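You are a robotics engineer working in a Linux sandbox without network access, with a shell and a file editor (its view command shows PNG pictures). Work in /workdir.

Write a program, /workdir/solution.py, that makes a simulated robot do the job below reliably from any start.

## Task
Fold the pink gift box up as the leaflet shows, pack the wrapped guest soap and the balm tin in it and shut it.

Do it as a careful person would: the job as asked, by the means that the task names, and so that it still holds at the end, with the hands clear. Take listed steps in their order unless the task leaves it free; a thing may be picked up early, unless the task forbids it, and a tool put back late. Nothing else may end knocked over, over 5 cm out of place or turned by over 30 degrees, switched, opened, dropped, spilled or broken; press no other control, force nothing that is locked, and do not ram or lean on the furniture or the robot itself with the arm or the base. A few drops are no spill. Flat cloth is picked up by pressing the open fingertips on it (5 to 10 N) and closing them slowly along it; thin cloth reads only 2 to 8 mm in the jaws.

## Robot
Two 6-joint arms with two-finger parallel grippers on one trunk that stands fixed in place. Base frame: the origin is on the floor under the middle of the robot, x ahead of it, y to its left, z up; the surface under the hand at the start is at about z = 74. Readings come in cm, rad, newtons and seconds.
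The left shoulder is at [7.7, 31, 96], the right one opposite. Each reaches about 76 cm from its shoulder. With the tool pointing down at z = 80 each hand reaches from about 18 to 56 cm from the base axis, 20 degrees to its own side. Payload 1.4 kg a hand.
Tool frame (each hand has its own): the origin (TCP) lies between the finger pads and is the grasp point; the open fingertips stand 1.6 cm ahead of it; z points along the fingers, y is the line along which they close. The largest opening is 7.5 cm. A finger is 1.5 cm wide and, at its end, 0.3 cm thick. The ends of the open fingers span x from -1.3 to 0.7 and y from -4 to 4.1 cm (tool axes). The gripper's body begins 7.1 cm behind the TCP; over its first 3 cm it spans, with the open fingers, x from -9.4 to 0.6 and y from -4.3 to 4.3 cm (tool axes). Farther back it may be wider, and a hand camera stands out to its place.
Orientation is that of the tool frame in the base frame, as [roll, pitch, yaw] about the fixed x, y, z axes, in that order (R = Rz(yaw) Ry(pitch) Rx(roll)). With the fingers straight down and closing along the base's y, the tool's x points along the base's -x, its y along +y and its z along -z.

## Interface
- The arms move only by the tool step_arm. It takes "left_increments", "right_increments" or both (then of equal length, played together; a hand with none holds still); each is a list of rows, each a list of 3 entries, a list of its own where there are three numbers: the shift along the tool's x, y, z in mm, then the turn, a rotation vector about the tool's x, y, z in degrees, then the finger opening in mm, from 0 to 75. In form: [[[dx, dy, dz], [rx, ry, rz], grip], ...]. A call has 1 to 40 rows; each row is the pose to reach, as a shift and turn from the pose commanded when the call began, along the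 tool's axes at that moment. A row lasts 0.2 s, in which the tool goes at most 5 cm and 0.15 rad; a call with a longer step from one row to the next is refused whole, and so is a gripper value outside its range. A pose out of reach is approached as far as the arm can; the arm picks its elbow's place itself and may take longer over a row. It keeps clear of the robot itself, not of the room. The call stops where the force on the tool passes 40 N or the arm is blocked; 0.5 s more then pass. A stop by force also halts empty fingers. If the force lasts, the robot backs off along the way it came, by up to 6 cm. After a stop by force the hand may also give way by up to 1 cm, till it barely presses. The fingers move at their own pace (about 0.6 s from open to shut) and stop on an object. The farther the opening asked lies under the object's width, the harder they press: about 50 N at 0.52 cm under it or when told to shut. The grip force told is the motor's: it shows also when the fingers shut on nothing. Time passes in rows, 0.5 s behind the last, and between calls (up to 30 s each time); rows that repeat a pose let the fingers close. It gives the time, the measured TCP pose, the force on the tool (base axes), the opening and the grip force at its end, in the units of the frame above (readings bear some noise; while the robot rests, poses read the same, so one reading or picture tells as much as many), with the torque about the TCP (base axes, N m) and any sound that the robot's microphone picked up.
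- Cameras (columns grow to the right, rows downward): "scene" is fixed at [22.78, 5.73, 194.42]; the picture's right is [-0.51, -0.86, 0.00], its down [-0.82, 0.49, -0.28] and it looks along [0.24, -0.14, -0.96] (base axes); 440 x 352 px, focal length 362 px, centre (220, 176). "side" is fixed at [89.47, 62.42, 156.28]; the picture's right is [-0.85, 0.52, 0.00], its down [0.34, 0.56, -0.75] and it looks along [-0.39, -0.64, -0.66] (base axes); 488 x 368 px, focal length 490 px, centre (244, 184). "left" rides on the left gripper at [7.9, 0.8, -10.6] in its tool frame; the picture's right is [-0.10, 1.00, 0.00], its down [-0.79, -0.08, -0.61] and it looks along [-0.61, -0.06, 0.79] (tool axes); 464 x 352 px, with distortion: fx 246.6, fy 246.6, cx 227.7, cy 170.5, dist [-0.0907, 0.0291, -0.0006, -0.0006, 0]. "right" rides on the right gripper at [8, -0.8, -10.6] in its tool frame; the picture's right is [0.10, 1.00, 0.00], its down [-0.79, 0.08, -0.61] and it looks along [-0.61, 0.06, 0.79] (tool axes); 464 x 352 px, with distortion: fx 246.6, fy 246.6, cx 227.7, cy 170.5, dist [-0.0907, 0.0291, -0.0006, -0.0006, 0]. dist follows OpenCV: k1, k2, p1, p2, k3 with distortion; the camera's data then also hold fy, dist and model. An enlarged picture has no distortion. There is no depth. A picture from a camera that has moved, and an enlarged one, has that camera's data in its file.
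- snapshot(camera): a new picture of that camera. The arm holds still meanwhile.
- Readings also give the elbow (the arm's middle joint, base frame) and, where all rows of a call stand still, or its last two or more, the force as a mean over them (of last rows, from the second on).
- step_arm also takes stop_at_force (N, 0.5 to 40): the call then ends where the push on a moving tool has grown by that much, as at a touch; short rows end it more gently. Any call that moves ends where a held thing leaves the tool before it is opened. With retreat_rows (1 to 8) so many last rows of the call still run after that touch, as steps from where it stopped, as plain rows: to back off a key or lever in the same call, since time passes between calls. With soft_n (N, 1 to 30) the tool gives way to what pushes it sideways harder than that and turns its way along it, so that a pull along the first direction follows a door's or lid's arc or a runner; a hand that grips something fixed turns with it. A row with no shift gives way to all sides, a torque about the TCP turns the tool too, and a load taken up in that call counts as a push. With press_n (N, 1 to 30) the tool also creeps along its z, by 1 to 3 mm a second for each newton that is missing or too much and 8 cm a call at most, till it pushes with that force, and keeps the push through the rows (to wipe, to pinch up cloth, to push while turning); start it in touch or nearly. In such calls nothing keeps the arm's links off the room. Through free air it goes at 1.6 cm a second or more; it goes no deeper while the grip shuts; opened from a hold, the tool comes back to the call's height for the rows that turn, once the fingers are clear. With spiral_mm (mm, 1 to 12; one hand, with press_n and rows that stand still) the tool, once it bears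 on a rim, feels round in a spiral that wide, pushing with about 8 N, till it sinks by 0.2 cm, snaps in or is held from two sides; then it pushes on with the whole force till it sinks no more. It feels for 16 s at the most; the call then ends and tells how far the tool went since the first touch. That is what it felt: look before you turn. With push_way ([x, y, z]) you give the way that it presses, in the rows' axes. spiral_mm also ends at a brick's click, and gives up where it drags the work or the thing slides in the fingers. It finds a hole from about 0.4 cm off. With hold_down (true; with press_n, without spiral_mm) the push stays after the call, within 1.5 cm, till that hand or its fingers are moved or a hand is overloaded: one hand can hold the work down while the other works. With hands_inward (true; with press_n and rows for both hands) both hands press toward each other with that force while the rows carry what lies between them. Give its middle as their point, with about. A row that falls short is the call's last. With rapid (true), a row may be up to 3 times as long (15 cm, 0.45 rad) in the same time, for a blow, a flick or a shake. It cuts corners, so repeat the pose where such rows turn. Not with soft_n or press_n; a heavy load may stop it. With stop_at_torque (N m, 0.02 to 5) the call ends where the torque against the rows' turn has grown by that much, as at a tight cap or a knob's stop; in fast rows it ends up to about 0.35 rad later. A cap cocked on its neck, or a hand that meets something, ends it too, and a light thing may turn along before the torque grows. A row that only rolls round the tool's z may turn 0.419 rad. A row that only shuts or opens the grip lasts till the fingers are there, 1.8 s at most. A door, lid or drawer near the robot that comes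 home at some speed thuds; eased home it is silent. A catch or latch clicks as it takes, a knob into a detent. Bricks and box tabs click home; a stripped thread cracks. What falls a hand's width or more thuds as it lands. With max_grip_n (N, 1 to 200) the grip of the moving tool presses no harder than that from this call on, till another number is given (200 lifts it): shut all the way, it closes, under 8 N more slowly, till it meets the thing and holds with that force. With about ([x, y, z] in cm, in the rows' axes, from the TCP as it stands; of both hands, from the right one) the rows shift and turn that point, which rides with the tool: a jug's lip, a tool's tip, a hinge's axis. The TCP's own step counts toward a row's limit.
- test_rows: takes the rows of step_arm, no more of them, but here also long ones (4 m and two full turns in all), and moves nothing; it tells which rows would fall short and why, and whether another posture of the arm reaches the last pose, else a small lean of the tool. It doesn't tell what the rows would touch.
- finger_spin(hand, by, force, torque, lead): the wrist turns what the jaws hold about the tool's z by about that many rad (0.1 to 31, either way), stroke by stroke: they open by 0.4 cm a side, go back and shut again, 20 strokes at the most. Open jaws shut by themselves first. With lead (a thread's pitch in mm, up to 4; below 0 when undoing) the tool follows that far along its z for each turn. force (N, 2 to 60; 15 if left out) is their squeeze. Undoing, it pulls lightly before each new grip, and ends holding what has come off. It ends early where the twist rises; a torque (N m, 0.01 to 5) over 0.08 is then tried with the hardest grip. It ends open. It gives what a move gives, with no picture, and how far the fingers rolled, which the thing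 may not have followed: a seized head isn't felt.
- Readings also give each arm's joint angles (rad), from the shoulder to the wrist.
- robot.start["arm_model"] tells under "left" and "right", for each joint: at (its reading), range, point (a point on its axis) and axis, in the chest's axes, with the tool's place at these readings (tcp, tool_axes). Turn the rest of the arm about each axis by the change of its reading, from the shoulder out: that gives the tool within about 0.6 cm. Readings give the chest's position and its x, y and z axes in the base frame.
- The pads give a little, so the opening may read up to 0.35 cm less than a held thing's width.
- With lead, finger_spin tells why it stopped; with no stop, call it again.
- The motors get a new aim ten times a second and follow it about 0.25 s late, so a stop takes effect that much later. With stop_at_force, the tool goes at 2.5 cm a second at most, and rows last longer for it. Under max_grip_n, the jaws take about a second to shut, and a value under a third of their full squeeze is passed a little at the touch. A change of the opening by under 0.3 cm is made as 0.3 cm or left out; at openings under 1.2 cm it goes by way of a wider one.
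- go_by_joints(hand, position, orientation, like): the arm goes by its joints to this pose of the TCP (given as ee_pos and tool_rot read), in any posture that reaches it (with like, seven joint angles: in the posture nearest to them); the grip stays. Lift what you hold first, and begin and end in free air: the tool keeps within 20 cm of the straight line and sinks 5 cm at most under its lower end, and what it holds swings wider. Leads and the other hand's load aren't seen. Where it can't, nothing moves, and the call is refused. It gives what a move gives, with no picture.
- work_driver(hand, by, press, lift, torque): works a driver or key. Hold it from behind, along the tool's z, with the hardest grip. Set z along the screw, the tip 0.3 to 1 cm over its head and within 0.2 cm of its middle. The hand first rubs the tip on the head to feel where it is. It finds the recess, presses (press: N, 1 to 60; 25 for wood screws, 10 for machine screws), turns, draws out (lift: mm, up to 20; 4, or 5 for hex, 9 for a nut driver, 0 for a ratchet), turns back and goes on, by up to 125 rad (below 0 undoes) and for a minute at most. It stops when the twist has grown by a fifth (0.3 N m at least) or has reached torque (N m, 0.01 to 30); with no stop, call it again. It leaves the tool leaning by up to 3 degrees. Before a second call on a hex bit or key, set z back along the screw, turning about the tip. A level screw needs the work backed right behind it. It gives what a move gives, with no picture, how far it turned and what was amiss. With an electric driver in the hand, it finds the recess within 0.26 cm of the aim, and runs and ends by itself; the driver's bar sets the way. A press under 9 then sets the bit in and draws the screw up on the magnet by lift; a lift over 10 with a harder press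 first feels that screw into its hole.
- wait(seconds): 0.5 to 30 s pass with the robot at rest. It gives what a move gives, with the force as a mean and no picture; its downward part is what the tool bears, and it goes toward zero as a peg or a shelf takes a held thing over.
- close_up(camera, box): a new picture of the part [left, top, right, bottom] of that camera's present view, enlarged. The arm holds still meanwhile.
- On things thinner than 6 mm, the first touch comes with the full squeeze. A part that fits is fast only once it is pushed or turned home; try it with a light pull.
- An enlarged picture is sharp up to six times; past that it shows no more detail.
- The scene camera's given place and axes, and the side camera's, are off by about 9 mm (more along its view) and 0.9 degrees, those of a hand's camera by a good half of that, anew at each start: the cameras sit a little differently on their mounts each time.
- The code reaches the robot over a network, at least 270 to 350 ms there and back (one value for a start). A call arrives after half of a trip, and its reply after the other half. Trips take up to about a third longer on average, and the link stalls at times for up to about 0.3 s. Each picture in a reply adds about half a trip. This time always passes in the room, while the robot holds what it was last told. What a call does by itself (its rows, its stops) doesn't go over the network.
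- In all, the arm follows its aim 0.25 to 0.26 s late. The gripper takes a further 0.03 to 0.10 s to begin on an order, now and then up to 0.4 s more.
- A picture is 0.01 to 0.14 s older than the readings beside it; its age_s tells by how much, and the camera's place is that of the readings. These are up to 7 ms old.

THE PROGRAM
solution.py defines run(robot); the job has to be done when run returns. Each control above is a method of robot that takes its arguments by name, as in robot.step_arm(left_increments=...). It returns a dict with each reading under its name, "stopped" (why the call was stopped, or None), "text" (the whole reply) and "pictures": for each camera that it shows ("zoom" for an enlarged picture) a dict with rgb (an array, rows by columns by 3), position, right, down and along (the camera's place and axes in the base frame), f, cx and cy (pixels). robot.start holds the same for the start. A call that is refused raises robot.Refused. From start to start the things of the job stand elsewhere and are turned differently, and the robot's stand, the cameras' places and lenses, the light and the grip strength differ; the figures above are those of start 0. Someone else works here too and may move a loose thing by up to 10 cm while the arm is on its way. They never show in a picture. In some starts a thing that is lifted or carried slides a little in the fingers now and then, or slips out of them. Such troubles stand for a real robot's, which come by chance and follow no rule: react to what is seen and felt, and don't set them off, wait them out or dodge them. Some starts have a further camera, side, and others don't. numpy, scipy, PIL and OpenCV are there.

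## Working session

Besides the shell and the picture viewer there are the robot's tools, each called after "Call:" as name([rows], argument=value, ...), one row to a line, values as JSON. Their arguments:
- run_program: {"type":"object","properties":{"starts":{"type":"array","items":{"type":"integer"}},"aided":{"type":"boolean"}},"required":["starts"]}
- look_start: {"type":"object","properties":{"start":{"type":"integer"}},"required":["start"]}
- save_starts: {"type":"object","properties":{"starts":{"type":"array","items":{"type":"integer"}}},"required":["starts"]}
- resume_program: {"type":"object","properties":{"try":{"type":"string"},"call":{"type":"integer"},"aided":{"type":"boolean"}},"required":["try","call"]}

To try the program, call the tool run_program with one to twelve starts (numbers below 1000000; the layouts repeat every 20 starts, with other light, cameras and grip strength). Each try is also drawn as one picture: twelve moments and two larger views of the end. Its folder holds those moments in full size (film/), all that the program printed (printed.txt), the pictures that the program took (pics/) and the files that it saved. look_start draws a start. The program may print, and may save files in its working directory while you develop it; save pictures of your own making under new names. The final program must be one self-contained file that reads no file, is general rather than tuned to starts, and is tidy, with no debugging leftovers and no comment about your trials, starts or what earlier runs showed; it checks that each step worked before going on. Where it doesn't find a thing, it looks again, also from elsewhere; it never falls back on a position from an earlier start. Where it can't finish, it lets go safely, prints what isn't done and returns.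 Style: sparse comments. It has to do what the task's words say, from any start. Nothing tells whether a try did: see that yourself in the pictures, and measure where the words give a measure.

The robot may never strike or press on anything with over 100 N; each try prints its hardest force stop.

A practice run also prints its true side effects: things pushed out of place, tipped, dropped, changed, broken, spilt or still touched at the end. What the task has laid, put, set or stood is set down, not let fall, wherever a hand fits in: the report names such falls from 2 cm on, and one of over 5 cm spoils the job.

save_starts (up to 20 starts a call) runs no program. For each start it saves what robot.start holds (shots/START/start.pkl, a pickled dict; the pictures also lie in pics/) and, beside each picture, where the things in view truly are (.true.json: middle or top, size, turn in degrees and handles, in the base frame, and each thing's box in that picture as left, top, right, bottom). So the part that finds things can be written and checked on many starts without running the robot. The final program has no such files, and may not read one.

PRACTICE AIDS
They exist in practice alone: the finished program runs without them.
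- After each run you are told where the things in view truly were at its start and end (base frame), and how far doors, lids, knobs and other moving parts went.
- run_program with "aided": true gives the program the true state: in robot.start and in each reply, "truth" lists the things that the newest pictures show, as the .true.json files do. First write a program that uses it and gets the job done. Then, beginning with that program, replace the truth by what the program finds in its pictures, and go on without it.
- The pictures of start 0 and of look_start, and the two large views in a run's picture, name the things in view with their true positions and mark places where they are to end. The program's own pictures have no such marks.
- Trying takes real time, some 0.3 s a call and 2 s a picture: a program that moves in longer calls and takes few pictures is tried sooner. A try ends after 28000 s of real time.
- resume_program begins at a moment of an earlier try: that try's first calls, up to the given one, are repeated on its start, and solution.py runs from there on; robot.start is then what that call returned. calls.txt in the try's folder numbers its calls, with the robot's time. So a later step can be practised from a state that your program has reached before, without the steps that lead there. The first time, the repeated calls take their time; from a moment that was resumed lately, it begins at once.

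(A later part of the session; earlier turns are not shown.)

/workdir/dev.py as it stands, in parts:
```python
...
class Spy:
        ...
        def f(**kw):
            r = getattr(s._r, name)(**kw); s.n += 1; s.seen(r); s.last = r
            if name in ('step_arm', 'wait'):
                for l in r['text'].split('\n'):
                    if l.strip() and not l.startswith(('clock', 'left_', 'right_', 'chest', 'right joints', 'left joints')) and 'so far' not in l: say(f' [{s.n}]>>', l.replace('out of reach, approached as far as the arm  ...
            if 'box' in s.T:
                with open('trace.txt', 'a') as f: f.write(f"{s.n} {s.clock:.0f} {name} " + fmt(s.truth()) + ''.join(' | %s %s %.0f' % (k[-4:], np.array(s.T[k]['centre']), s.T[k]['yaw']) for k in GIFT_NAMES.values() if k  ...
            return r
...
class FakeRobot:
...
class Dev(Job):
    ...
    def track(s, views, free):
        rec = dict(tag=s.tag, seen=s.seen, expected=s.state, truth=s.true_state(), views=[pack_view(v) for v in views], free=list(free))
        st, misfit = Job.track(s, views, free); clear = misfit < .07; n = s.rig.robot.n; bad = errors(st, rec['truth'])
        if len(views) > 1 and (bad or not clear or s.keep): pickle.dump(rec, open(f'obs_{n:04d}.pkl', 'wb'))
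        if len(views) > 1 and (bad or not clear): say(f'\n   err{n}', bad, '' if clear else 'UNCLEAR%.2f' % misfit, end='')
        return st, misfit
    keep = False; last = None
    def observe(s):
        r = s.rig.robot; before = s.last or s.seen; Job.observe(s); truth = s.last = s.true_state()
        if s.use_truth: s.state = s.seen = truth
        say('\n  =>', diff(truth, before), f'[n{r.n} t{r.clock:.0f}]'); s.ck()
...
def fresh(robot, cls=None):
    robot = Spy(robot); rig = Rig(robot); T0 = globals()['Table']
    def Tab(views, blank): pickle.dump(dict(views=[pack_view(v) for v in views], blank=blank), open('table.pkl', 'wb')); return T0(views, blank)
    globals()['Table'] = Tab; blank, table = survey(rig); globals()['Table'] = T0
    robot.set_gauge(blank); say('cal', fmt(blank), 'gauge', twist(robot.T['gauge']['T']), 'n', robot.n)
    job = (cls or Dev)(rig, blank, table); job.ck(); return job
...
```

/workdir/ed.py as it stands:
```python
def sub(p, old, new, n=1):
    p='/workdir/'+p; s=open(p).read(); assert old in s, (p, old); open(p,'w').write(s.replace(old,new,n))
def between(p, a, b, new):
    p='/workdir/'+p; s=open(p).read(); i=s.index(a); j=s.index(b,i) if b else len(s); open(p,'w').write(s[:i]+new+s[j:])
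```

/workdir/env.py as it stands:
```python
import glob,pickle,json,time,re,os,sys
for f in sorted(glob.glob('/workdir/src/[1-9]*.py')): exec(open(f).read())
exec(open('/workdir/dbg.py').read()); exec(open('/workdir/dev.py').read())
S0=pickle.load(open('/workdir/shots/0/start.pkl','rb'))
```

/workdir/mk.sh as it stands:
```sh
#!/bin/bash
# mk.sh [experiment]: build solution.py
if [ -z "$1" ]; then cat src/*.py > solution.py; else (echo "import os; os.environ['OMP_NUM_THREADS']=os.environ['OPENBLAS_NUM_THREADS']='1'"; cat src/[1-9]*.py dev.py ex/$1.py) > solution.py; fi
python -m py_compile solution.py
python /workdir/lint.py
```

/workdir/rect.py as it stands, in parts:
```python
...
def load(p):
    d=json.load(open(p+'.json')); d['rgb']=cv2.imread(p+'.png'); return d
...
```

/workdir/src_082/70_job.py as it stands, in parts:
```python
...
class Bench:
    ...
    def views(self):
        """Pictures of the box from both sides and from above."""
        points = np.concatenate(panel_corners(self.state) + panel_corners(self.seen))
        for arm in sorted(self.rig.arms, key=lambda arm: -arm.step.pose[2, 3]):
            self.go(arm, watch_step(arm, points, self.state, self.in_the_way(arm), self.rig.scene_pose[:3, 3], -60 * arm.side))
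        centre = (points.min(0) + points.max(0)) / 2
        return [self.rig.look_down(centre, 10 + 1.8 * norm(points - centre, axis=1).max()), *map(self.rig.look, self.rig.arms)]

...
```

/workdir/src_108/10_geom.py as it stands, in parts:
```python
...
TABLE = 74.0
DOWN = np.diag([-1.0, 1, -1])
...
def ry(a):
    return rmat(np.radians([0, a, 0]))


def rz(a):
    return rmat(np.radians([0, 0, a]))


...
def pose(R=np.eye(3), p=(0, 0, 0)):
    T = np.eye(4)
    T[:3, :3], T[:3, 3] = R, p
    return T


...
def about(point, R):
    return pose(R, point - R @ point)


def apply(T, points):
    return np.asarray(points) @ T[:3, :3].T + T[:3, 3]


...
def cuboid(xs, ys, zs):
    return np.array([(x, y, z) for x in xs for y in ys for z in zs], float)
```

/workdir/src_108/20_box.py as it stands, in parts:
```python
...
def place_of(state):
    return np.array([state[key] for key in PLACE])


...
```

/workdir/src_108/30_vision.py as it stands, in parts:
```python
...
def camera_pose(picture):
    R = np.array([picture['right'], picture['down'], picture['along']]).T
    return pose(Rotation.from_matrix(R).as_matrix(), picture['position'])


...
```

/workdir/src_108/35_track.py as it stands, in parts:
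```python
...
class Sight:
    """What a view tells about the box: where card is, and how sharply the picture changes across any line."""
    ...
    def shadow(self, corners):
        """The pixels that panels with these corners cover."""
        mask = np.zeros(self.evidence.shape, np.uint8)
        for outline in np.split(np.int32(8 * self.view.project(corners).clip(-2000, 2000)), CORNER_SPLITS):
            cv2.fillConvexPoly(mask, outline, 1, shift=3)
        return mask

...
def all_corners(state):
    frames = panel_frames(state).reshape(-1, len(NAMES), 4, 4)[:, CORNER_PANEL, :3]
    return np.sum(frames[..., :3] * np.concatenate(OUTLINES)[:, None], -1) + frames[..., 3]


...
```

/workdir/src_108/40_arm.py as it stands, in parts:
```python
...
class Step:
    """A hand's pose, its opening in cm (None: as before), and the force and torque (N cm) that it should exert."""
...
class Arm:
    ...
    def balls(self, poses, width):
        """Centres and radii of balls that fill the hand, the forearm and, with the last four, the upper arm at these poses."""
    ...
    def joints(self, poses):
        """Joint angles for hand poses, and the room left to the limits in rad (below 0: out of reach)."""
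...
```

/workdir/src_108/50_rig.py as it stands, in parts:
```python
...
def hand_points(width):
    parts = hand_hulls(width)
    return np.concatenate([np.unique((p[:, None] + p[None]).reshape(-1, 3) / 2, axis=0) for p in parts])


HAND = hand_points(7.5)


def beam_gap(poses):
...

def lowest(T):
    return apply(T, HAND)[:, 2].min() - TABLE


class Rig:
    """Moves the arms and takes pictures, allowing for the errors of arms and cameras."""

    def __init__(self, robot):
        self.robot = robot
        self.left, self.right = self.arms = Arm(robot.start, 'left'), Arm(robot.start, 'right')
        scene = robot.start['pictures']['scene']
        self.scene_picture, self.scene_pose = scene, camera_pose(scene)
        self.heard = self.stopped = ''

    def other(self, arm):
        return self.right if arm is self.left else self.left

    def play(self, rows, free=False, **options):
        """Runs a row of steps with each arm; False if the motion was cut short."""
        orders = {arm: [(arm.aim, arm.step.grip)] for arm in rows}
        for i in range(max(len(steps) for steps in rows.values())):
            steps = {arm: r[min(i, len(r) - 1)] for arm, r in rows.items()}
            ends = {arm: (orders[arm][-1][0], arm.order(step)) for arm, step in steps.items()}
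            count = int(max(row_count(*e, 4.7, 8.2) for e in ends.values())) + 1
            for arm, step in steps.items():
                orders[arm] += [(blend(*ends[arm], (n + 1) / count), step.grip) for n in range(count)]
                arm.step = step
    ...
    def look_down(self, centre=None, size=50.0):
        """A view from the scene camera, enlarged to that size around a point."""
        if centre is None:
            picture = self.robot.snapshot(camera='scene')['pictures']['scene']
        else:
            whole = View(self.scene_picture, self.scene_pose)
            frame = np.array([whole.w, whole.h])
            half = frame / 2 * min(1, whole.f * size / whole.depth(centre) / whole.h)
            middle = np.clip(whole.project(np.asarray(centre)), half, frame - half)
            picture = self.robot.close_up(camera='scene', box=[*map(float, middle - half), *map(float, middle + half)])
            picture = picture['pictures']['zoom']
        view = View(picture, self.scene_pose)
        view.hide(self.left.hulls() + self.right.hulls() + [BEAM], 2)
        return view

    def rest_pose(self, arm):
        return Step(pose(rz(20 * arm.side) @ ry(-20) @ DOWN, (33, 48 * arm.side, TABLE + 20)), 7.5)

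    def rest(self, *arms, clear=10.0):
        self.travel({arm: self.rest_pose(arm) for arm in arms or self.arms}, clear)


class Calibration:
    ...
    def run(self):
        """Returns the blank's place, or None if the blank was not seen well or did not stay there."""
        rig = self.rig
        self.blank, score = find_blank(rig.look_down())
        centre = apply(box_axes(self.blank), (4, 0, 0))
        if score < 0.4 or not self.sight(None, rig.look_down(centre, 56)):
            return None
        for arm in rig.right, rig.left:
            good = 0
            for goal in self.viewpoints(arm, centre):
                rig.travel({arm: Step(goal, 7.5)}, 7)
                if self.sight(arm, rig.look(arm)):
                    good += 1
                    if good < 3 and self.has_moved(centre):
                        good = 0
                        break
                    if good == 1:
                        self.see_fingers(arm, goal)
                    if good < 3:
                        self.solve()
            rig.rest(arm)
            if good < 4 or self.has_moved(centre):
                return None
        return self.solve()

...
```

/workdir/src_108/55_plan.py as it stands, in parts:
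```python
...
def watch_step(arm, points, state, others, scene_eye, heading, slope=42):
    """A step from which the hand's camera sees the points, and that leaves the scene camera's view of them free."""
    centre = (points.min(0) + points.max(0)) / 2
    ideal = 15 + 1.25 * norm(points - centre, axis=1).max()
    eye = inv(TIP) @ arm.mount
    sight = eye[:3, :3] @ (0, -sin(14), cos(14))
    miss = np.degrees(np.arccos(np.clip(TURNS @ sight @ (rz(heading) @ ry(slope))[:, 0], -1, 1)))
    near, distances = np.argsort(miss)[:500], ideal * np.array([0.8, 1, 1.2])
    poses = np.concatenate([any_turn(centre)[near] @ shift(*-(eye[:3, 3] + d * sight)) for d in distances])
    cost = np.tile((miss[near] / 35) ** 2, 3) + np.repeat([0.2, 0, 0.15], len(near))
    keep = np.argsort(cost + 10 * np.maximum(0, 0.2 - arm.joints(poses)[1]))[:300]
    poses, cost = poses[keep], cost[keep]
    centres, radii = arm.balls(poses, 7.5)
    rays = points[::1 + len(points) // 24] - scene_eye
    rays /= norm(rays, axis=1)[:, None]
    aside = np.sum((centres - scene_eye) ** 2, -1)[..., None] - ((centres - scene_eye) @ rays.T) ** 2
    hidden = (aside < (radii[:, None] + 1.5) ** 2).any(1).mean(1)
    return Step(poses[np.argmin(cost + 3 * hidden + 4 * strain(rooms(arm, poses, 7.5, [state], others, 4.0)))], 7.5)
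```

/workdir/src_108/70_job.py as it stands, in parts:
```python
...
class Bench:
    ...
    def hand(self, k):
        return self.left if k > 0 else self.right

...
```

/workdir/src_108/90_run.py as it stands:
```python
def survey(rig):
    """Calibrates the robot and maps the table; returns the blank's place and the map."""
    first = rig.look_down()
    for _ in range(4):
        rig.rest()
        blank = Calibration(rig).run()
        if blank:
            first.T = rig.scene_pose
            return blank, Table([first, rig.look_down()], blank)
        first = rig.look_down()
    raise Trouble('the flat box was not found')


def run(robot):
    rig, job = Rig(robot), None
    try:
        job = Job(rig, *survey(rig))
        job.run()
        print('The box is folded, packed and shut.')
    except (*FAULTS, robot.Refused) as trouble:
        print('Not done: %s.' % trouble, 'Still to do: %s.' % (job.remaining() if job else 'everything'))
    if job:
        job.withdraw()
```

```bash
cd /workdir; sed -n 60,196p src/40_arm.py; python - <<'E'
import json,numpy as np
for s in range(1092,1313,20): print(s,*[np.round(json.load(open(f'shots/{s}/pics/000_{c}.json'))['position']) for c in ('scene','side')])
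E
```

```text
class Arm:
    """An arm's kinematics, its errors, its readings and the pose it was last told."""

    def __init__(self, start, name):
        self.name, self.side = name, 1 if name == 'left' else -1
        model = start['arm_model'][name]
        chest = pose(np.array(start['chest axes']).T, start['chest position'])
        self.live = [i for i, axis in enumerate(model['axis']) if any(axis)]
        self.zero, self.range = np.array(model['at'])[self.live], np.array(model['range'])[self.live]
        self.points = apply(chest, np.array(model['point'])[self.live])
        axes = np.array(model['axis'])[self.live] @ chest[:3, :3].T
        self.axes = axes / norm(axes, axis=1)[:, None]
        self.skews = np.cross(np.eye(3), self.axes[:, None])
        self.home = chest @ pose(Rotation.from_matrix(np.array(model['tool_axes']).T).as_matrix(), model['tcp'])
        T, p, _ = self.chain(np.radians([0, 0, 90, 0, 90, 0]))
        self.shoulder, self.offset = np.r_[p[0, :2], p[1, 2]], p[1, 0] - p[0, 0]
        self.upper, self.fore, self.neck = norm(p[2] - p[1]), norm(p[3] - p[2]), p[4, 0] - p[3, 0]
        self.crook = np.arctan2(p[3, 2] - p[2, 2], p[3, 0] - p[2, 0])
        self.wrist = apply(inv(T @ TIP), p[3] + (self.neck, 0, 0))
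        self.error = USUAL_ERROR.copy()
        self.note(start)
        self.mount = inv(self.read) @ camera_pose(start['pictures'][name])
        self.aim, self.step = self.read, Step(self.now(), self.width)

    def note(self, reply):
        self.q = np.array(reply[self.name + '_joint angles'])[self.live]
        self.read = pose(Rotation.from_euler('xyz', reply[self.name + '_tool_rot']).as_matrix(),
                         reply[self.name + '_ee_pos'])
        self.width, self.squeeze = reply[self.name + '_width'], reply[self.name + '_gripper_force']

    def chain(self, q):
        """The tool's pose and each joint's point and axis, for one set of joint angles or many."""
        angles = (q - self.zero)[..., None, None]
        R = np.eye(3) + np.sin(angles) * self.skews + (1 - np.cos(angles)) * (self.skews @ self.skews)
        links = np.zeros(q.shape + (4, 4))
        links[..., :3, :3], links[..., 3, 3] = R, 1
        links[..., :3, 3] = self.points - (R @ self.points[..., None])[..., 0]
        for j in range(1, 6):
            links[..., j, :, :] = links[..., j - 1, :, :] @ links[..., j, :, :]
        points = (links[..., :3, :3] @ self.points[..., None])[..., 0] + links[..., :3, 3]
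        return links[..., 5, :, :] @ self.home, points, (links[..., :3, :3] @ self.axes[..., None])[..., 0]

    def balls(self, poses, width):
        """Centres and radii of balls that fill the hand, the forearm and, with the last four, the upper arm at these poses."""
        hand, q = hand_balls(width), self.joints(poses)[0]
        centres = spread(poses, hand[:, :3])
        swing, slope = -self.side * q[:, 0], np.cumsum(q[:, 1:4], 1)

        def toward(angle):
            return np.c_[np.sin(angle) * np.cos(swing), np.sin(angle) * np.sin(swing), np.cos(angle)]

        root = self.shoulder + self.offset * toward(0 * swing + np.pi / 2)
        upper = [root + t * self.upper * toward(slope[:, 0]) for t in (0.25, 0.5, 0.75, 1)]
        elbow = upper[-1] + 4 * toward(slope[:, 1] - np.pi / 2)
        wrist, motor = centres[:, -1] - self.neck * toward(slope[:, 2]), centres[:, -1] + 6.3 * toward(slope[:, 2] - np.pi / 2)
        links = [motor, (motor + wrist) / 2] + [wrist + t * (elbow - wrist) for t in np.linspace(0, 1, 7)]
        return np.concatenate([centres, np.stack(links + upper, 1)], 1), np.r_[hand[:, 3], 4.2, 3.5, [4.5] * 11]

    def joints(self, poses):
        """Joint angles for hand poses, and the room left to the limits in rad (below 0: out of reach)."""
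        R = poses[..., :3, :3]
        w = poses[..., :3, 3] + R @ self.wrist - self.shoulder
        swing = np.arctan2(w[..., 1], w[..., 0])
        c, s = np.cos(swing)[..., None], np.sin(swing)[..., None]
        ahead, aside = c * R[..., 0, :] + s * R[..., 1, :], c * R[..., 1, :] - s * R[..., 0, :]
        pitch = np.arctan2(-R[..., 2, 2], ahead[..., 2])
        pitch = np.where(pitch < -np.pi / 2, pitch + 2 * np.pi, pitch)
        r = np.hypot(w[..., 0], w[..., 1]) - self.offset - self.neck * np.cos(pitch)
        z = w[..., 2] + self.neck * np.sin(pitch)
        span = np.hypot(r, z)
        bend = np.arccos(np.clip((span ** 2 - self.upper ** 2 - self.fore ** 2) / (2 * self.upper * self.fore), -1, 1))
        lean = np.arctan2(r, z) - np.arctan2(self.fore * np.sin(bend), self.upper + self.fore * np.cos(bend))
        q = np.stack([-self.side * swing, lean, bend + self.crook, pitch - lean - bend - self.crook + np.pi / 2,
                      np.pi / 2 + self.side * np.arcsin(np.clip(aside[..., 2], -1, 1)),
                      self.side * np.arctan2(-aside[..., 0], aside[..., 1])], -1)
        room = np.minimum(q - self.range[:, 0], self.range[:, 1] - q).min(-1)
        return q, np.minimum(room, (self.upper + self.fore - 0.5 - span) / 10)

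    def loads(self, q):
        """Rough torques of the arm's own weight on its joints, but for the first and the last."""
        T, p, axes = self.chain(q)
        hand = spread(T, np.array([[-4.35, 0, -9]]))
        centres = np.concatenate([(p[..., 1:3, :] + p[..., 2:4, :]) / 2, p[..., 4:, :], hand], -2)
        borne = np.triu(np.ones((4, 5))) * (1.3, 1.0, 0.45, 0.4, 0.7)
        levers = borne @ centres - borne.sum(1)[:, None] * p[..., 1:5, :]
        return np.sum(np.cross(levers, (0, 0, -0.0981)) * axes[..., 1:5, :], -1)

    def sag(self, q, error, loads=None):
        """How far the joints truly are from their readings."""
        loads = self.loads(q) if loads is None else loads
        return error[:6] + (error[6:10] * loads) @ np.eye(6)[1:5]

    def base(self, error):
        return shift(*error[10:13]) @ about(self.shoulder, rmat([*error[13:15], 0]))

    def true_tool(self, q, error, loads=None):
        return self.base(error) @ self.chain(q + self.sag(q, error, loads))[0]

    def now(self):
        """Where the hand truly is."""
        return self.true_tool(self.q, self.error) @ inv(self.chain(self.q)[0]) @ self.read @ TIP

    def camera(self):
        return self.now() @ inv(TIP) @ self.mount @ nudge(self.error[15:])

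    def give(self, q, force, torque):
        """How far the joints yield under a load at the fingertips, and how far that turns the hand."""
        T, points, axes = self.chain(q)
        give = (np.cross(axes, (T @ TIP)[..., None, :3, 3] - points) @ force + axes @ torque) / 100 / JOINT_STIFFNESS
        return give, norm((give[..., None] * axes).sum(-2), axis=-1)

    def told(self, poses, force, torque):
        """The hand poses to command so that the hand truly comes to these, exerting that force and torque."""
        q = self.joints(inv(self.base(self.error)) @ poses)[0]
        q = q - self.sag(q, self.error)
        give, turn = self.give(q, force, torque)
        give /= np.maximum(1, turn / MOST_GIVE)[..., None]
        return self.chain(q + give)[0] @ inv(self.true_tool(q, self.error)) @ poses

    def order(self, step):
        return self.told(step.pose, step.force, step.torque) @ inv(TIP)

    def forget_aim(self):
        self.aim, self.step = self.read, Step(self.now(), self.step.grip)

    def hulls(self, own_view=False):
        T = self.now()
        parts = [apply(T, part) for part in hand_hulls(self.width)]
        if own_view:
            return parts[:5]
        _, p, axes = self.chain(self.q)
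        crook = p[2] - 4 * np.cross(axes[2], p[3] - p[2]) / self.fore
        p = [p[1], p[2], crook, p[3], apply(T, self.wrist), p[4] + (p[4] - apply(T, self.wrist)) / 4]
        return parts + [np.r_[a + 5.5 * BALL, b + 5.5 * BALL] for a, b in zip(p, p[1:])]


1092 [ 38.  39. 212.] [ -0. -74. 137.]
1112 [ 13.  32. 176.] [ 99. -75. 166.]
1132 [ 81. -38. 158.] [ 13. -68. 150.]
1152 [ 23.   9. 183.] [  2. -68. 146.]
1172 [ 90.  20. 158.] [ 10.  14. 180.]
1192 [ 55.  13. 179.] [-34. -66. 178.]
1212 [ 18. -76. 141.] [106. -12. 141.]
1232 [ 20. -74. 144.] [105.  -9. 145.]
1252 [ 25. -70. 150.] [103.  65. 173.]
1272 [ 31.  36. 176.] [  5. -73. 142.]
1292 [109.  -2. 138.] [  5.  -8. 180.]
1312 [  8.  30. 176.] [105. -26. 138.]
```

```bash
cd /workdir; python - <<'E'
from ed import *
sub('src/50_rig.py','''def lowest(T):
    return apply(T, HAND)[:, 2].min() - TABLE

''','''def lowest(T):
    return apply(T, HAND)[:, 2].min() - TABLE


def hidden_share(arm, poses, points, eye):
    """The share of the points that the arm hides from an eye, for each pose of its hand."""
    centres, radii = arm.balls(poses, 7.5)
    rays = (points - eye) / norm(points - eye, axis=1)[:, None]
    aside = np.sum((centres - eye) ** 2, -1)[..., None] - ((centres - eye) @ rays.T) ** 2
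    return (aside < (radii[:, None] + 1.5) ** 2).any(1).mean(1)


def fixed_cameras(pictures):
    """The names of the fixed cameras; the scene camera comes first unless the other looks down much more steeply."""
    def merit(name):
        way = pictures[name]['position'] - WORK_AREA.mean(0)
        return min(np.degrees(np.arcsin(way[2] / norm(way))), 62) + 6 * (name == 'scene')

    return sorted({'scene', 'side'} & set(pictures), key=merit, reverse=True)

''')
sub('src/50_rig.py','''HAND = hand_points(7.5)
''','''HAND = hand_points(7.5)
WORK_AREA = cuboid(range(22, 55, 8), range(-36, 13, 8), (TABLE,))
''')
sub('src/50_rig.py','''        scene = robot.start['pictures']['scene']
        self.scene_picture, self.scene_pose = scene, camera_pose(scene)
        self.heard = self.stopped = ''
''','''        self.heard = self.stopped = ''
        self.cameras = fixed_cameras(robot.start['pictures'])
        self.use_camera(self.cameras[0])

    def use_camera(self, name):
        """Makes a fixed camera the one to look down with, and finds resting places that leave its view free."""
        self.scene_name, self.scene_picture = name, self.robot.start['pictures'][name]
        self.scene_pose, self.rests = camera_pose(self.scene_picture), {}
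        for arm in self.arms:
            usual, swings = pose(rz(20 * arm.side) @ ry(-20) @ DOWN, (33, 48 * arm.side, TABLE + 20)), np.array([0, 20, 35, 50])
            poses = np.array([about(arm.shoulder, rz(arm.side * swing)) @ usual for swing in swings])
            cost = hidden_share(arm, poses, WORK_AREA, self.scene_pose[:3, 3]) + 0.003 * swings + (arm.joints(poses)[1] < 0.15)
            self.rests[arm.name] = poses[np.argmin(cost)]
''')
sub('src/50_rig.py','''"""A view from the scene camera, enlarged to that size around a point."""''','''"""A view from the fixed camera, enlarged to that size around a point."""''')
sub('src/50_rig.py','''self.robot.snapshot(camera='scene')['pictures']['scene']''','''self.robot.snapshot(camera=self.scene_name)['pictures'][self.scene_name]''')
sub('src/50_rig.py','''close_up(camera='scene', box''','''close_up(camera=self.scene_name, box''')
sub('src/50_rig.py','''        return Step(pose(rz(20 * arm.side) @ ry(-20) @ DOWN, (33, 48 * arm.side, TABLE + 20)), 7.5)''','''        return Step(self.rests[arm.name], 7.5)''')
sub('src/50_rig.py','score < 0.4 or','score < 0.3 or')
sub('src/55_plan.py','''    centres, radii = arm.balls(poses, 7.5)
    rays = points[::1 + len(points) // 24] - scene_eye
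    rays /= norm(rays, axis=1)[:, None]
    aside = np.sum((centres - scene_eye) ** 2, -1)[..., None] - ((centres - scene_eye) @ rays.T) ** 2
    hidden = (aside < (radii[:, None] + 1.5) ** 2).any(1).mean(1)
''','''    hidden = hidden_share(arm, poses, points[::1 + len(points) // 24], scene_eye)
''')
sub('src/55_plan.py',"leaves the scene camera's view","leaves the fixed camera's view")
sub('src/90_run.py','''    first = rig.look_down()
    for _ in range(4):
        rig.rest()
''','''    for attempt in range(6):
        rig.use_camera(rig.cameras[-1 if attempt in (2, 4) else 0])
        first = rig.look_down()
        rig.rest()
''')
sub('src/90_run.py','''blank)
        first = rig.look_down()
''','''blank)
''')
E
cat src/90_run.py; grep -n "def about" -A4 src/10_geom.py; grep -n "def cuboid" -A4 src/10_geom.py
cat > t85.py <<'E'
from env import *
out=[]
for d in sorted(glob.glob('shots/*'),key=lambda d:int(d[6:])):
    S=pickle.load(open(d+'/start.pkl','rb')); rig=Rig(FakeRobot(S))
    sw=[]
    for a in rig.arms:
        p=rig.rests[a.name][:3,3]-a.shoulder; sw.append((round(abs(np.degrees(np.arctan2(p[1],p[0])))-34),round(float(hidden_share(a,rig.rests[a.name][None],WORK_AREA,rig.scene_pose[:3,3])[0]),2)))
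    if rig.scene_name!='scene' or any(s[0]>5 or s[1]>.1 for s in sw): print(d,rig.scene_name,rig.scene_pose[:3,3].round(),sw)
print(rig.right.range, rig.right.shoulder)
E
export OMP_NUM_THREADS=1 OPENBLAS_NUM_THREADS=1; python t85.py
```

```text
def survey(rig):
    """Calibrates the robot and maps the table; returns the blank's place and the map."""
    for attempt in range(6):
        rig.use_camera(rig.cameras[-1 if attempt in (2, 4) else 0])
        first = rig.look_down()
        rig.rest()
        blank = Calibration(rig).run()
        if blank:
            first.T = rig.scene_pose
            return blank, Table([first, rig.look_down()], blank)
    raise Trouble('the flat box was not found')


def run(robot):
    rig, job = Rig(robot), None
    try:
        job = Job(rig, *survey(rig))
        job.run()
        print('The box is folded, packed and shut.')
    except (*FAULTS, robot.Refused) as trouble:
        print('Not done: %s.' % trouble, 'Still to do: %s.' % (job.remaining() if job else 'everything'))
    if job:
        job.withdraw()
74:def about(point, R):
75-    return pose(R, point - R @ point)
76-
77-
78-def apply(T, points):
91:def cuboid(xs, ys, zs):
92-    return np.array([(x, y, z) for x in xs for y in ys for z in zs], float)
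93-
94-
shots/232 scene [  9. -69. 149.] [(0, 0.0), (50, 0.09)]
shots/1052 scene [ 12. -74. 143.] [(0, 0.0), (50, 0.0)]
shots/1172 side [ 10.  14. 180.] [(0, 0.0), (0, 0.0)]
shots/1212 scene [ 18. -76. 141.] [(0, 0.0), (50, 0.0)]
shots/1232 scene [ 20. -74. 144.] [(0, 0.0), (50, 0.0)]
shots/1252 scene [ 25. -70. 150.] [(0, 0.0), (35, 0.0)]
shots/1292 side [  5.  -8. 180.] [(0, 0.0), (0, 0.0)]
[[-2.58  3.02]
 [-1.54  2.06]
 [ 0.03  3.05]
 [-1.54  1.54]
 [ 0.03  3.11]
 [-2.06  2.06]] [  5.98 -29.98  95.99]
```

```bash
cd /workdir; python - <<'E'
from ed import *
sub('dev.py','''        return st, misfit
    keep''','''        if len(views) == 1:
            sh = Sight(views[0], False).shadow(all_corners(rec['truth'])[0]) > 0; vis = np.mean(views[0].hidden[sh] == 0); e = place_of(st) - place_of(rec['truth'])
            with open('vis.txt', 'a') as f: print(n, s.tag, '%.2f' % vis, e.round(2), '%.2f' % misfit, file=f)
            if (abs(e) > (.5, .5, 2)).any(): pickle.dump(rec, open(f'con_{n:04d}.pkl', 'wb'))
        return st, misfit
    keep''')
E
cat > ex/cal.py <<'E'
def run(robot):
    for name in 'sight', 'has_moved', 'run':
        def wrapped(s, *a, f=getattr(Calibration, name), name=name):
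            r = f(s, *a); print(name[0] + str(int(bool(r))), end=' '); return r
        setattr(Calibration, name, wrapped)
    job = fresh(robot); job.observe(); print(open('log.txt').read()[-300:])
E
./mk.sh cal; cat t61.py
```

```text
from env import *
# table maps: t61.py RUN_start ...
rows=[]
for r in sys.argv[1:]:
    d=pickle.load(open(f'runs/{r}/table.pkl','rb')); vs=[unpack_view(v) for v in d['views']]; t=Table(vs,d['blank'])
    im=t.grid.draw(vs[1],vs[1].rgb).copy(); im[~vs[1].shows(t.grid.points)]//=3
    im=cv2.resize(im,None,fx=2,fy=2)
    for m,c in zip(t.maps,((255,255,0),(0,0,255),(0,255,255))):
        cs=cv2.findContours(np.uint8(cv2.resize(m,None,fx=2,fy=2)<0),cv2.RETR_LIST,cv2.CHAIN_APPROX_SIMPLE)[0]; cv2.drawContours(im,cs,-1,c,1)
    for co in panel_corners(d['blank']): cv2.polylines(im,[np.int32(2*t.grid.pixels(co)+.5)],True,(0,255,0),1)
    rows.append(im[::-1,::-1][20:400,60:560])
    print(r,d['blank'])
while len(rows)%3: rows.append(0*rows[0])
cv2.imwrite('v/a.png',np.vstack([np.hstack(rows[i:i+3]) for i in range(0,len(rows),3)])[...,::-1])
```

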